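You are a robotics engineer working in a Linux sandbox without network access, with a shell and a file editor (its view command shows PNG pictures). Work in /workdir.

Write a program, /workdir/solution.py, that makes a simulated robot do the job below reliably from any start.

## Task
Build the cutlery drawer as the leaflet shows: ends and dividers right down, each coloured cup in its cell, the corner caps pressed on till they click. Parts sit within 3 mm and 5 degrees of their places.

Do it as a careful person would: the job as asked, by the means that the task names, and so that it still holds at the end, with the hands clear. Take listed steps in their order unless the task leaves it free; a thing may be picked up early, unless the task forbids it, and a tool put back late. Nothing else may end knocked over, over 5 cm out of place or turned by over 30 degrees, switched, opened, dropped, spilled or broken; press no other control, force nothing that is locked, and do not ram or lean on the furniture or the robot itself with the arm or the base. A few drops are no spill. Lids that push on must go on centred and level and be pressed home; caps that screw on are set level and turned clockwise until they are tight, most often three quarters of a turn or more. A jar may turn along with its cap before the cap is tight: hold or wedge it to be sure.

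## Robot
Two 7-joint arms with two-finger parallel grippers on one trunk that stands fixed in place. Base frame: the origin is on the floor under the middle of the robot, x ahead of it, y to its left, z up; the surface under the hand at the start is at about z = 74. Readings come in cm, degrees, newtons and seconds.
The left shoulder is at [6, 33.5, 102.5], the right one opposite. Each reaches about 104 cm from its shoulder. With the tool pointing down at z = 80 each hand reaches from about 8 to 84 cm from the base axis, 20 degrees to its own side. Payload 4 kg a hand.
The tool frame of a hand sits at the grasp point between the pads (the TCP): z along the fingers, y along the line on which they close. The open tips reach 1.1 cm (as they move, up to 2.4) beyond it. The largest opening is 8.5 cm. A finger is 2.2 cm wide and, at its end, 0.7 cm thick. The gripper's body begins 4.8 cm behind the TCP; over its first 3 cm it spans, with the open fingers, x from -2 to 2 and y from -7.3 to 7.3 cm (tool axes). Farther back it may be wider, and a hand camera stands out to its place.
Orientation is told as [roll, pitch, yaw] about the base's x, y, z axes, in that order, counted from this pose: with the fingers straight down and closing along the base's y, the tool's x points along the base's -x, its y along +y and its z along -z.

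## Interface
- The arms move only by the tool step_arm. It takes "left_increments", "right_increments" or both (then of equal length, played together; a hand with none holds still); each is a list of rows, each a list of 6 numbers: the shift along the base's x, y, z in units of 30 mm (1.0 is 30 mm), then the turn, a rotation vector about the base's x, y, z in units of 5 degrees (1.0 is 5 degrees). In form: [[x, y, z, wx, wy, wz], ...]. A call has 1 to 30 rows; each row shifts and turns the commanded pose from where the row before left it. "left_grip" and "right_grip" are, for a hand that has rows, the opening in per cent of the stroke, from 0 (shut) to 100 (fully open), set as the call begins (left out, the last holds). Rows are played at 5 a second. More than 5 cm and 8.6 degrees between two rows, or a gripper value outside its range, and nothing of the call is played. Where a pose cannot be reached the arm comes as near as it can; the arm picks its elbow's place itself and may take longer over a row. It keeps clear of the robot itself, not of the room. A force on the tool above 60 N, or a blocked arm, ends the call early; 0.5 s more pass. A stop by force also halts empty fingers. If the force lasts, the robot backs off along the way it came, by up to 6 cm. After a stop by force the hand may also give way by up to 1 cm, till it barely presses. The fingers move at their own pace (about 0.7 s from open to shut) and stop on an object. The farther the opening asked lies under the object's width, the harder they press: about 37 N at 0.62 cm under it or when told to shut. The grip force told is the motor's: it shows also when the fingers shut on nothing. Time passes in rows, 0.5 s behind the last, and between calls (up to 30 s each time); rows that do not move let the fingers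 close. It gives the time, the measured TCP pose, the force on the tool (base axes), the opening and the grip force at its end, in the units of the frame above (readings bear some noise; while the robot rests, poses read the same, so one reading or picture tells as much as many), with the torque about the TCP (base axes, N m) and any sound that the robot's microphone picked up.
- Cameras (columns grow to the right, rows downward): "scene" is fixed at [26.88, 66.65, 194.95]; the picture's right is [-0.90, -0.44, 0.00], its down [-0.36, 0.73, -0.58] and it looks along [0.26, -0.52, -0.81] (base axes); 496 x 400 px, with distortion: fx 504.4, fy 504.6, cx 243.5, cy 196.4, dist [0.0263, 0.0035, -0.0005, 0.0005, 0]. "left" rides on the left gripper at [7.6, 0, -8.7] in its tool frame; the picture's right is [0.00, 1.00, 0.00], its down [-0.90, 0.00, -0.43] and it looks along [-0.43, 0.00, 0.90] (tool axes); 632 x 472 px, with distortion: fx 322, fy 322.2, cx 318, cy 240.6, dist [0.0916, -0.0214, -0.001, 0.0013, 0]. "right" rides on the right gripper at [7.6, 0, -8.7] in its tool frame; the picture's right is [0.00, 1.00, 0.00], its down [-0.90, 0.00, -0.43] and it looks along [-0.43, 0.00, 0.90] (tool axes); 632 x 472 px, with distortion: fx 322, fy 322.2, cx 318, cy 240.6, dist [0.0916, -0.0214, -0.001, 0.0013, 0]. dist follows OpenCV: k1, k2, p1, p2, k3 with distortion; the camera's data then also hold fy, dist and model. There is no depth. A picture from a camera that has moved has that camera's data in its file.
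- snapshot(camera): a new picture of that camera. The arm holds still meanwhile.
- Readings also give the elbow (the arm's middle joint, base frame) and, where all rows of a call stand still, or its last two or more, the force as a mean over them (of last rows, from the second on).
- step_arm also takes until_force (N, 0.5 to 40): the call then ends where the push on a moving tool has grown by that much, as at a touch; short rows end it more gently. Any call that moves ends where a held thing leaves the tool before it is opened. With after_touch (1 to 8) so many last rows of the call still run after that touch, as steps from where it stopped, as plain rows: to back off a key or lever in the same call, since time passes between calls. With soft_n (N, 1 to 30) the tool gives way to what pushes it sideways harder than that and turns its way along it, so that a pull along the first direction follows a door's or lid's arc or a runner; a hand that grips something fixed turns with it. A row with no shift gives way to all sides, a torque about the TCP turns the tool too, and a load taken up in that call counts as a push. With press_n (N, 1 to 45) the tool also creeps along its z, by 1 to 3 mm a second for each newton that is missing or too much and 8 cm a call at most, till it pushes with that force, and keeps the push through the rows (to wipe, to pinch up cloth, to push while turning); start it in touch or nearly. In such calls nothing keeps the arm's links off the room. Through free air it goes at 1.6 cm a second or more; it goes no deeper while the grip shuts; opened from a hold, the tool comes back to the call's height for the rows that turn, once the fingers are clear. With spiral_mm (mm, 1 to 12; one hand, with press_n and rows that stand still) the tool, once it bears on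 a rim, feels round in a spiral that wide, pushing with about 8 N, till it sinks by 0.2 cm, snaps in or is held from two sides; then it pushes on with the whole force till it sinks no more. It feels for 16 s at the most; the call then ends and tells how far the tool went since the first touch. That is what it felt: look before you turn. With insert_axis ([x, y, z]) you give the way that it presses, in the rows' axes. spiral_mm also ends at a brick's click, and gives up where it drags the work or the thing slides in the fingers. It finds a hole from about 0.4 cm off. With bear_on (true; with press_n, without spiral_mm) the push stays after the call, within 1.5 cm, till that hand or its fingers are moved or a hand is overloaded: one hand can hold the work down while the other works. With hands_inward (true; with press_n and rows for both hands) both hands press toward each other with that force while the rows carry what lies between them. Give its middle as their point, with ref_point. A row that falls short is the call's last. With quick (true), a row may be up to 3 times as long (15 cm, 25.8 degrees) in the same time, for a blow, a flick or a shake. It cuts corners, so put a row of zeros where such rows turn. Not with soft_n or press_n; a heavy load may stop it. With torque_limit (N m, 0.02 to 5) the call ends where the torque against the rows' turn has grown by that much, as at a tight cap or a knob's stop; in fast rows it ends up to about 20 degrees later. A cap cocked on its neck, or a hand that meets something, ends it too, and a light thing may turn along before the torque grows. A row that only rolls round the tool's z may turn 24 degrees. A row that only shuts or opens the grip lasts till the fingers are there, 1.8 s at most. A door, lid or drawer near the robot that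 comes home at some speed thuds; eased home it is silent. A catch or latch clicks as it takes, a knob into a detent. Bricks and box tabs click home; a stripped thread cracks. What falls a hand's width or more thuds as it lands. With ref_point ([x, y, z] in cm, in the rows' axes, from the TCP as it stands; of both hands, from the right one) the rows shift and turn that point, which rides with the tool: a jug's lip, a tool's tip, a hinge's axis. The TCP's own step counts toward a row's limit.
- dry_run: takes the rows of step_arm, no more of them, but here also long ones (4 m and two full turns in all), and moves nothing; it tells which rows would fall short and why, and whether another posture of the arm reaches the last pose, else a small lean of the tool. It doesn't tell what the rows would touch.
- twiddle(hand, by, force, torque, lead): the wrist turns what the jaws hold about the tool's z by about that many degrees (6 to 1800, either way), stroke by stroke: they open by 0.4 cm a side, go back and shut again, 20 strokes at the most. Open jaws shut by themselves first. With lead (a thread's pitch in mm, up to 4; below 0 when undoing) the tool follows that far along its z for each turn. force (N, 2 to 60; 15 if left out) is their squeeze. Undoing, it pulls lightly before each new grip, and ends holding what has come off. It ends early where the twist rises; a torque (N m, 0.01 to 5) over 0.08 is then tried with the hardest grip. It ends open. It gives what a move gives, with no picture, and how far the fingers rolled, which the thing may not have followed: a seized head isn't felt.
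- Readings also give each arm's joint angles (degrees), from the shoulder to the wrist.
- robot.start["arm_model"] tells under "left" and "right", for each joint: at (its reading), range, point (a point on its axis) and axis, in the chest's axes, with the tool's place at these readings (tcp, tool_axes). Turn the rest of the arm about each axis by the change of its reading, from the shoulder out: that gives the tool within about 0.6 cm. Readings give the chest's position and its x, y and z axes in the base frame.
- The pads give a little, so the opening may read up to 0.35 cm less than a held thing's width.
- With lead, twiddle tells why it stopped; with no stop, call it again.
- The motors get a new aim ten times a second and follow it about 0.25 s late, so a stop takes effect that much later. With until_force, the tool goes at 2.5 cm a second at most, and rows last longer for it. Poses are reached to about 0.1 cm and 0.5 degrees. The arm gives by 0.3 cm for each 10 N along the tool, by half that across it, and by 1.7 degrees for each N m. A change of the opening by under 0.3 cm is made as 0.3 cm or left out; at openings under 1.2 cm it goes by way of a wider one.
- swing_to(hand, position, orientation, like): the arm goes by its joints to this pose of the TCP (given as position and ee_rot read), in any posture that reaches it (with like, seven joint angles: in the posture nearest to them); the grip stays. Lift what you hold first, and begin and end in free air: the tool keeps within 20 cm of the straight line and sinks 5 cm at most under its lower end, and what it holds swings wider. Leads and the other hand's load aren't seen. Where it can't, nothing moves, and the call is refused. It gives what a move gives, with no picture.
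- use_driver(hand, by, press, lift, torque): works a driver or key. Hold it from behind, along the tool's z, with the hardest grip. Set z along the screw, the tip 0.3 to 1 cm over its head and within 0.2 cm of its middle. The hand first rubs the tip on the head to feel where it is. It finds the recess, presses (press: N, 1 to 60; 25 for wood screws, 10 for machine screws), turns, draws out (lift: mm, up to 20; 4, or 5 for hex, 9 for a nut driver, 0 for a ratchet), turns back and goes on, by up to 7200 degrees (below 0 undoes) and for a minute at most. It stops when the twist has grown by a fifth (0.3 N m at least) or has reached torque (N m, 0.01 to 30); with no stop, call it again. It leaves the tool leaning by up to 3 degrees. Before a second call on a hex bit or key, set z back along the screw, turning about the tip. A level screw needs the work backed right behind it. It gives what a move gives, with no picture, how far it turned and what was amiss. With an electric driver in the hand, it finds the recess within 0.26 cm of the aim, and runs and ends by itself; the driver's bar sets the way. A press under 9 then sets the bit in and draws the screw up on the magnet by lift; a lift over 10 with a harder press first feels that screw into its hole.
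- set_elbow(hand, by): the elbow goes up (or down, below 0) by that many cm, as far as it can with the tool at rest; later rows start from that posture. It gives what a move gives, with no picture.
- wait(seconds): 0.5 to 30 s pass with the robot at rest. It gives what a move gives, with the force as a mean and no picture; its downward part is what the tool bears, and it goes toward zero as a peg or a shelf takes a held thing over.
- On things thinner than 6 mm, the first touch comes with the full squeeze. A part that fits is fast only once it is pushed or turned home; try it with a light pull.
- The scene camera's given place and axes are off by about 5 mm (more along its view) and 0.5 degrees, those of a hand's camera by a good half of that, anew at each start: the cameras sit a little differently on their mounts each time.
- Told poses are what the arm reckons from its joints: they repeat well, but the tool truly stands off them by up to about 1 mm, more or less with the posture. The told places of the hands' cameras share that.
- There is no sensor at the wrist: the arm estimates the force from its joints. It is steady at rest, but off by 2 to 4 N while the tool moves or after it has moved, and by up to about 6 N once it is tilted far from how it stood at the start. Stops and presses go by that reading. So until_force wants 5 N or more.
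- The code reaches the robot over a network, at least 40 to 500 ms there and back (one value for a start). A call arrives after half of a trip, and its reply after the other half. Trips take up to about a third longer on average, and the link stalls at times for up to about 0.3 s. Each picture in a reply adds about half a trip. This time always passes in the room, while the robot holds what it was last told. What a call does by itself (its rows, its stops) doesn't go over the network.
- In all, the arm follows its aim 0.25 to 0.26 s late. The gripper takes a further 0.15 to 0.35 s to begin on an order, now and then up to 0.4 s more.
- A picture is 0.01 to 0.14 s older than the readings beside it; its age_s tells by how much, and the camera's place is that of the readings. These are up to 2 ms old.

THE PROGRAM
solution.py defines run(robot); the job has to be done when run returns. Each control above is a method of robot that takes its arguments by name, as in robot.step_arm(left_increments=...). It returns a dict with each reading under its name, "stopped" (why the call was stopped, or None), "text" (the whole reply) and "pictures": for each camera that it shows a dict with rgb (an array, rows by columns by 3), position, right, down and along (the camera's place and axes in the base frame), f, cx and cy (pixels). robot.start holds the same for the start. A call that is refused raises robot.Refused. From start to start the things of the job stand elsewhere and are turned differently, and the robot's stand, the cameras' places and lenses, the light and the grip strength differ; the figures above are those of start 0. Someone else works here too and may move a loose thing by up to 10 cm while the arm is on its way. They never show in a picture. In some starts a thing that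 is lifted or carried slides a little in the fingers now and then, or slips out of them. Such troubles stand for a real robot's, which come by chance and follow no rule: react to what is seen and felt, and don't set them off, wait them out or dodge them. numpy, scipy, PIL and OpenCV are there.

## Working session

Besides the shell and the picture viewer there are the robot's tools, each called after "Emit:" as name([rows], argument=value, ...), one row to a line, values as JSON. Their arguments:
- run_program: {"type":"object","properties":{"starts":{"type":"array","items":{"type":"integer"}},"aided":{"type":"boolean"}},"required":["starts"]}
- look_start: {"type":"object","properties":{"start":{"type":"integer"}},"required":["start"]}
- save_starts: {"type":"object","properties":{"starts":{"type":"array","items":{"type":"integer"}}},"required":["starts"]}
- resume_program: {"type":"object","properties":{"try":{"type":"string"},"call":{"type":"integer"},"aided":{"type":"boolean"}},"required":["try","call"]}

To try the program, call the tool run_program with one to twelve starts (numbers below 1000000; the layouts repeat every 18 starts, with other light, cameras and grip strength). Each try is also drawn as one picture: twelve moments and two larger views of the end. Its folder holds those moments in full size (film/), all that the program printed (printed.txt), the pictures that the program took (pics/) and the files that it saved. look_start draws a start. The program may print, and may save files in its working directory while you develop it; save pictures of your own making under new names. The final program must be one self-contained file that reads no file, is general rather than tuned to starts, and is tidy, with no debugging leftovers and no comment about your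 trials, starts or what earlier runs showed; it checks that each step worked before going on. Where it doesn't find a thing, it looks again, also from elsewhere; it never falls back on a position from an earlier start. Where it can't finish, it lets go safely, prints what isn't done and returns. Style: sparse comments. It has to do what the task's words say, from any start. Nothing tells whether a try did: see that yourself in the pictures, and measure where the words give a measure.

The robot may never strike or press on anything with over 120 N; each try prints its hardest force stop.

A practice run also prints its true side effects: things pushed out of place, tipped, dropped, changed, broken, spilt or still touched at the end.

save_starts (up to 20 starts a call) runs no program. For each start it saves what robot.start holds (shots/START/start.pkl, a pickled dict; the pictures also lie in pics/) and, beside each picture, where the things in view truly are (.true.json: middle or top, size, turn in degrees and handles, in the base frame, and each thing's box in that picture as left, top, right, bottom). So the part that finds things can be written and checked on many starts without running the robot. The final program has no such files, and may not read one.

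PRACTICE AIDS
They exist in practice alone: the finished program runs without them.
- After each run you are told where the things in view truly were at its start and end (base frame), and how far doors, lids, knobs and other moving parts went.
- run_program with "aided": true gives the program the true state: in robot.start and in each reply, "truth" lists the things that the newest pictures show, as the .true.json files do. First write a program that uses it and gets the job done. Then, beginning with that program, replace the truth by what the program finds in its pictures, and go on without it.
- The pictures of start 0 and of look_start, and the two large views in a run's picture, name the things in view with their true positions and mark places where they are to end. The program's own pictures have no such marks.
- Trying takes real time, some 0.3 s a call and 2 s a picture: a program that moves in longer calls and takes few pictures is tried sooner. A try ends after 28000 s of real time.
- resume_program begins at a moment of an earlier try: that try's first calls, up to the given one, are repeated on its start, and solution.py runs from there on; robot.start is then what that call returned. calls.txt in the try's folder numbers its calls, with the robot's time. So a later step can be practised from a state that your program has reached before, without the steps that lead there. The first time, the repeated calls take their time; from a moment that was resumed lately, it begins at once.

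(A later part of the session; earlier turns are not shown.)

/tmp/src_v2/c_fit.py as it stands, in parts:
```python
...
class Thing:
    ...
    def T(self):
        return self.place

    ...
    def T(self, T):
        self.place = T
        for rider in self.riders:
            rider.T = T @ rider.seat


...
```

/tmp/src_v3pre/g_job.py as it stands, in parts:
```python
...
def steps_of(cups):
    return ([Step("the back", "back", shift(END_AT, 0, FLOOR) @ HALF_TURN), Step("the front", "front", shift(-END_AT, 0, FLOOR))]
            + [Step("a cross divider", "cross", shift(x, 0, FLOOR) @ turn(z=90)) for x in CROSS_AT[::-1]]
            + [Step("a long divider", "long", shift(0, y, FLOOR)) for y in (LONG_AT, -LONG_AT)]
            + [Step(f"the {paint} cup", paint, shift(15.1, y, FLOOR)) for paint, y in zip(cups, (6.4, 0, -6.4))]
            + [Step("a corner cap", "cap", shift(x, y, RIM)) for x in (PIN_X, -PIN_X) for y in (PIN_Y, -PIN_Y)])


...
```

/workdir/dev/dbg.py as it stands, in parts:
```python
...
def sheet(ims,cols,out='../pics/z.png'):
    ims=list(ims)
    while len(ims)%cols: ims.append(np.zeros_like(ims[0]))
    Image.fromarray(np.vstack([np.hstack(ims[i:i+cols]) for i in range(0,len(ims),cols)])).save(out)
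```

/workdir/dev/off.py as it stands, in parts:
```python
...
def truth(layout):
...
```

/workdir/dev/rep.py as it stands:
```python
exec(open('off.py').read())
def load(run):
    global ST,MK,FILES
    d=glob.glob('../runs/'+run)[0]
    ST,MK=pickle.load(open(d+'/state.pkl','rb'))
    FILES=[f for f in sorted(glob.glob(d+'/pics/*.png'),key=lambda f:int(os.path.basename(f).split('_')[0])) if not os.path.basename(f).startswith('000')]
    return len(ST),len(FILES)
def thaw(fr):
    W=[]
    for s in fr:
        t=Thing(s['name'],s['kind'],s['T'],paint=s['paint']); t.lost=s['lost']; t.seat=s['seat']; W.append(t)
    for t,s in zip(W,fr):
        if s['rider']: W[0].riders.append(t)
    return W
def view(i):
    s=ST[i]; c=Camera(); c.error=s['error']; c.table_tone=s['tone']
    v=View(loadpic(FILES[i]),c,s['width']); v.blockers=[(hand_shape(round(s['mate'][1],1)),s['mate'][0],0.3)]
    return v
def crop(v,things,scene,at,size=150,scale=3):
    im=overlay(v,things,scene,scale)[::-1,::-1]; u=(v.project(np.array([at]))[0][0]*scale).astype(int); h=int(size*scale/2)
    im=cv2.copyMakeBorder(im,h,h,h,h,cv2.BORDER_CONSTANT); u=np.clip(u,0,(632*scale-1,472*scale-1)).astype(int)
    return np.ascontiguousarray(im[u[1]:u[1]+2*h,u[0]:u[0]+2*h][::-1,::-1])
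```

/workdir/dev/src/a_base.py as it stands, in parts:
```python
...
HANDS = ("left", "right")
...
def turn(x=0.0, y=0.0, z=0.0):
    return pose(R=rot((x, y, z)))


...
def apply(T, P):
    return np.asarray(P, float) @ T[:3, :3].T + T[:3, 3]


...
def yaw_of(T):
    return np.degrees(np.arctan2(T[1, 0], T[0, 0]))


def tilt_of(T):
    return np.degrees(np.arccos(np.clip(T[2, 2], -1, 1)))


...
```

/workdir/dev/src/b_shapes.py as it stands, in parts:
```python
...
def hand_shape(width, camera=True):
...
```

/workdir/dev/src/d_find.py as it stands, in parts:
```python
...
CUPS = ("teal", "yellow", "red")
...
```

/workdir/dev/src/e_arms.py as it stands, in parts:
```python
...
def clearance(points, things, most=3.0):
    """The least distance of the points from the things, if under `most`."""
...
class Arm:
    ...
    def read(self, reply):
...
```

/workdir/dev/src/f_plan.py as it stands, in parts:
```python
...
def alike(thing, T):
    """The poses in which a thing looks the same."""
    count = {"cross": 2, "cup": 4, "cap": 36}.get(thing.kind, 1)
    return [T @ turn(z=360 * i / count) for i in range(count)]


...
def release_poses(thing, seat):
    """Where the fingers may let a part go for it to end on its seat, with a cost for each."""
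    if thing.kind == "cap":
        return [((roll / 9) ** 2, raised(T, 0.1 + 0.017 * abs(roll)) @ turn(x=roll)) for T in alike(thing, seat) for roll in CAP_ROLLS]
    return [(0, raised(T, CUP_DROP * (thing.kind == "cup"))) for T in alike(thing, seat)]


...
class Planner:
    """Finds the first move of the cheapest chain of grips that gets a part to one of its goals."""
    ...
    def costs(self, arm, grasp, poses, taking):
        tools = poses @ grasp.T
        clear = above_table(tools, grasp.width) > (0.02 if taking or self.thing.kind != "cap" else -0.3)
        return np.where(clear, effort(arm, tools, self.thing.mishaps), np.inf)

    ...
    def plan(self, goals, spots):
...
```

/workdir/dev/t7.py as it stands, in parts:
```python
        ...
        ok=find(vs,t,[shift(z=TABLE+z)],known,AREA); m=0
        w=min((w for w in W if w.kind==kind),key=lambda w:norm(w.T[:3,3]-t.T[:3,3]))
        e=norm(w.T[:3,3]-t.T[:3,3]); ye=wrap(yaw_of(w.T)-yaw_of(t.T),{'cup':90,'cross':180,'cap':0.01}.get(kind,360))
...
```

```bash
cd /workdir/dev; sed -i 's/        w=min((w for w in W if w.kind==kind)/        if t.T is None: t.T=np.eye(4)\n&/' t7.py; python3 t7.py "[7,8]" &
cat > t12.py <<'E'
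exec(open('rep.py').read())
class FA:
    def __init__(s,h,things): s.hand=h; s.things=things; s.load=None
def spots_of(W):
    hull=Delaunay(np.vstack([apply(w.T,w.shape.corners)[:,:2] for w in W if w.kind!='leaflet' and w.T is not None]))
    spots=np.stack(np.meshgrid(np.arange(18,102,4.),np.arange(-74,66,4.)),-1).reshape(-1,2); return spots[hull.find_simplex(spots)>=0]
def chain(arms,t,seat,spots):
    s=''
    for a in arms: a.load=None
    for _ in range(5):
        m=Planner(arms,t).plan(release_poses(t,seat),spots)
        if m.cost==np.inf: return s+' INF'
        tool=m.goal@m.grasp.T
        s+=f" {m.arm.hand[0]}{m.cost:.1f}"+('' if m.grasp.seats else f'[w{m.grasp.width} l{tilt_of(m.start@m.grasp.T@turn(x=180)):.0f}]')+(f"l{tilt_of(tool@turn(x=180)):.0f}" if tilt_of(tool@turn(x=180))>20 else '')
        t.T=m.goal
        for a in arms: a.load=None
        if m.end=='seat': return s
        s+=f">{m.end}{m.goal[:3,3].round().astype(int)}"
        if m.end=='air': b=[a for a in arms if a is not m.arm][0]; b.load=t; b.grasp=m.onward; b.hold=m.onward.T
    return s+' LOOP'
SEATS=[(s.paint,s.seat) for s in steps_of(CUPS)]
if sys.argv[1]=='fell':
  for f in sorted(glob.glob('/tmp/fell_*'))[int(sys.argv[2])::2]:
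    fr,k=pickle.load(open(f,'rb')); W=thaw(fr); t=W[k]; t0=time.time()
    if tilt_of(t.T)<3 and t.kind in ROUND: continue
    seat=[s for p,s in SEATS if p==t.paint][0]
    print(f[10:-4],t.name,round(tilt_of(t.T)),apply(t.T,t.shape.middle).round(),chain([FA(h,W) for h in HANDS],t,W[0].T@seat,spots_of(W)),'t',round(time.time()-t0,1),flush=True)
else:
  for L in eval(sys.argv[1]):
    t0=time.time(); W=[t for t in thaw(pickle.load(open(f'/tmp/found{L}.pkl','rb'))) if t.kind!='cap']+[w for w in truth(L) if w.kind=='cap']
    arms=[FA(h,W) for h in HANDS]; shell=W[0]; left=list(W); out=[]; spots=spots_of(W)
    for paint,seat in SEATS:
        c=[t for t in left if t.paint==paint]
        if not c: out.append(paint+' none'); continue
        t=min(c,key=lambda t:Planner(arms,t).plan(release_poses(t,shell.T@seat),[]).cost) if len(c)>1 else c[0]
        out.append(paint[:3]+chain(arms,t,shell.T@seat,spots)); t.T=shell.T@seat; left.remove(t)
    print(L,np.round(shell.T[:2,3]),round(yaw_of(shell.T)),' '.join(out),'t',round(time.time()-t0),flush=True)
E
python3 t12.py fell 0; wait;  python3 t12.py fell 1
```

```text
2_62 cross divider 9 [ 62. -45.  77.]  r0.1 t 0.8
2_77 back 180 [ 64. -35.  77.]  r17.7[w1.2 l9]l75>air[ 54 -12  90] l0.0l27 t 1.7
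3_37 teal cup 89 [56. 47. 77.]  l4.8[w5.5 l29]l60>table[58 46 74] l0.0 t 0.7
4_51 cross divider 0 [ 58. -51.  77.]  r0.0 t 1.1
4_67 back 0 [ 62. -43.  77.]  r0.1 t 0.5
5_53 cross divider 0 [ 60. -31.  77.]  r2.6 t 0.9
5_70 front 58 [61. 32. 77.]  l5.5 t 0.5
7_52 cross divider 90 [ 65. -34.  76.]  INF t 0.8
7_66 back 90 [ 64. -28.  75.]  INF t 0.5
8_53 long divider 21 [45. -6. 77.]  INF t 1.8
8_68 front 58 [59. 26. 77.]  r13.8[w6.7 l33]l44>air[ 54 -12  90] l0.0 t 1.7
7 she 0.88 fro 0.94 tea 0.78 yel 0.82 red 0.68 lon 0.85 lon 0.83 cro 0.87 cro 0.82 bac 0.91 cap 0.93 cap 0.90 cap 0.85 cap 0.00 !!81.3,-0 | tyr t 29
8 she 0.88 fro 0.90 tea 0.78 yel 0.85 red 0.76 lon 0.87 lon 0.92 cro 0.80 cro 0.84 bac 0.93 cap 0.91 cap 0.88 cap 0.85 cap 0.84 | tyr t 30
2_69 long divider 1 [ 39. -12.  77.]  r0.1 t 2.4
3_14 corner cap 180 [60. 10. 75.]  INF t 3.9
3_30 corner cap 180 [ 50. -49.  75.]  l14.1[w2.1 l45]l45>table[42 22 75] l6.0[w2.1 l45]l45>table[70 30 74] l0.0 t 14.5
4_44 red cup 89 [57. 23. 77.]  l6.5[w5.5 l46]l45>table[38 14 77] r1.7l27 t 0.6
4_59 long divider 8 [ 40. -17.  78.]  r0.1 t 2.1
4_74 front 53 [61. 25. 77.]  r2.6 t 0.4
5_46 red cup 89 [40. 26. 77.]  l3.4l45 t 0.1
5_60 long divider 8 [ 35. -10.  77.]  r0.1 t 2.3
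7_14 corner cap 180 [33. 17. 75.]  r8.8[w2.1 l45]l45>table[34 22 75] r3.0l36 t 3.7
7_29 corner cap 90 [ 31. -22.  75.]  r6.0[w2.1 l45]l45>table[42 18 74] r0.0 t 3.5
7_45 red cup 91 [58. 49. 77.]  l5.8[w5.5 l16]>table[62 50 77] l1.6l27 t 0.7
7_59 long divider 7 [38. -7. 77.]  l0.1 t 2.2
7_73 front 58 [47. 37. 77.]  l3.6 t 0.5
8_29 corner cap 90 [47. 13. 75.]  r7.4[w2.1 l15]>table[38 22 75] r2.8l36 t 2.2
8_46 cross divider 8 [ 58. -38.  77.]  r10.6>table[ 34 -34  74] r0.2 t 2.2
8_61 back 96 [ 55. -30.  75.]  r15.3[w6.7 l6]l43>air[ 44 -12  90] l0.7l27 t 1.1
```

```bash
cd /workdir/dev; cat > d2.py <<'E'
exec(open('rep.py').read())
class FA:
    def __init__(s,h,things): s.hand=h; s.things=things; s.load=None
ims=[]
for s,a in ((7,52),(7,66),(8,53),(3,14)):
    load(f'025_start{s}')
    k,at,a,b=[d for d in pickle.load(open(f'../runs/025_start{s}/drops.pkl','rb')) if d[2]==a][0]
    W=thaw(pickle.load(open(f'/tmp/fell_{s}_{a}.pkl','rb'))[0]); t=W[k]; vs=[view(i) for i in range(a,b)]; known=[w for w in W if not w.lost and w is not t]
    c=apply(t.T,t.shape.middle)
    for v in (vs[0],vs[1]): ims.append(cv2.resize(crop(v,[t],known+[t],c,360,1),(360,360)))
    P=Planner([FA(h,W) for h in HANDS],t); print(s,a,'takes',(P.first<np.inf).sum(), [(P.grips[g][0].hand[0],P.grips[g][1].width,round(P.first[g],1)) for g in np.argsort(P.first)[:3]])
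    seen=set()
    for arm,g in P.grips:
        for T in alike(t,t.T):
            if P.costs(arm,g,T[None],True)[0]<8:
                tool=T@g.T; pts=apply(tool,hand_shape(round(g.width+.8,1)).skin)
                bl=tuple((w.name,round(float(clearance(pts,[w])),1)) for w in known if clearance(pts,[w])<0.1)
                key=(g.width,tuple(np.round(g.T[:3,3]/3)),tuple(b[0] for b in bl))
                if key not in seen and len(seen)<7: seen.add(key); print('    ',g.width,g.T[:3,3].round(1),bl)
sheet(ims[::2]+ims[1::2],4,'../pics/z.png')
E
python3 d2.py
```

```text
7 52 takes 0 [('l', 0.6, np.float64(inf)), ('l', 0.6, np.float64(inf)), ('l', 0.6, np.float64(inf))]
     5.5 [0.5 2.  2.8] (('cross divider', -0.3),)
     5.5 [0.3 1.9 2.8] (('cross divider', -0.3), ('back', 0.0))
     5.5 [-5.9  2.   2.8] (('cross divider', -0.3), ('back', -0.4))
     5.5 [6.9 2.  2.8] (('cross divider', -0.3),)
     5.5 [-0.5 -2.   2.8] (('cross divider', -0.3),)
     5.5 [-0.3 -1.9  2.8] (('cross divider', -0.3), ('back', 0.0))
     5.5 [ 5.9 -2.   2.8] (('cross divider', -0.3), ('back', -0.4))
7 66 takes 0 [('l', 1.2, np.float64(inf)), ('l', 1.2, np.float64(inf)), ('l', 1.2, np.float64(inf))]
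     6.7 [-1.5  0.4  3.4] (('shell', -0.4), ('cross divider', -0.3), ('short stand', -0.2))
     6.7 [-1.5 -6.   3.4] (('cross divider', -0.3), ('short stand', -0.5))
     6.7 [-1.4  6.6  3.4] (('cross divider', -0.3), ('short stand', -0.4))
8 53 takes 0 [('l', 0.6, np.float64(inf)), ('l', 0.6, np.float64(inf)), ('l', 0.6, np.float64(inf))]
     0.6 [-0.   0.   4.6] (('shell', -0.5),)
     0.6 [2.  0.  4.6] (('shell', -0.5),)
     0.6 [-3.   0.   4.6] (('shell', -0.5),)
     0.6 [-6.4  0.   4.6] (('shell', -0.5),)
     0.6 [8.7 0.  4.6] (('shell', -0.5),)
     0.6 [-10.    0.    4.6] (('shell', -0.5), ('front', -0.5))
     0.6 [-10.2   0.    4.7] (('shell', -0.5),)
3 14 takes 2 [('l', 2.1, np.float64(1.6)), ('l', 2.1, np.float64(2.4)), ('l', 2.1, np.float64(inf))]
     2.1 [ 1.7  0.  -1.1] (('shell', -0.7),)
     2.1 [ 1.7  0.  -1.1] (('shell', -0.7), ('long divider', -0.2))
     2.1 [ 1.7  0.  -1.1] (('shell', -0.7), ('front', -0.5))
     2.1 [ 1.7  0.  -1.1] (('front', -0.8),)
     2.1 [ 1.2  0.  -1.5] (('shell', -0.7),)
     2.1 [ 1.2  0.  -1.5] (('shell', -0.5), ('front', -0.7))
     2.1 [ 1.2  0.  -1.5] (('front', -0.8),)
```

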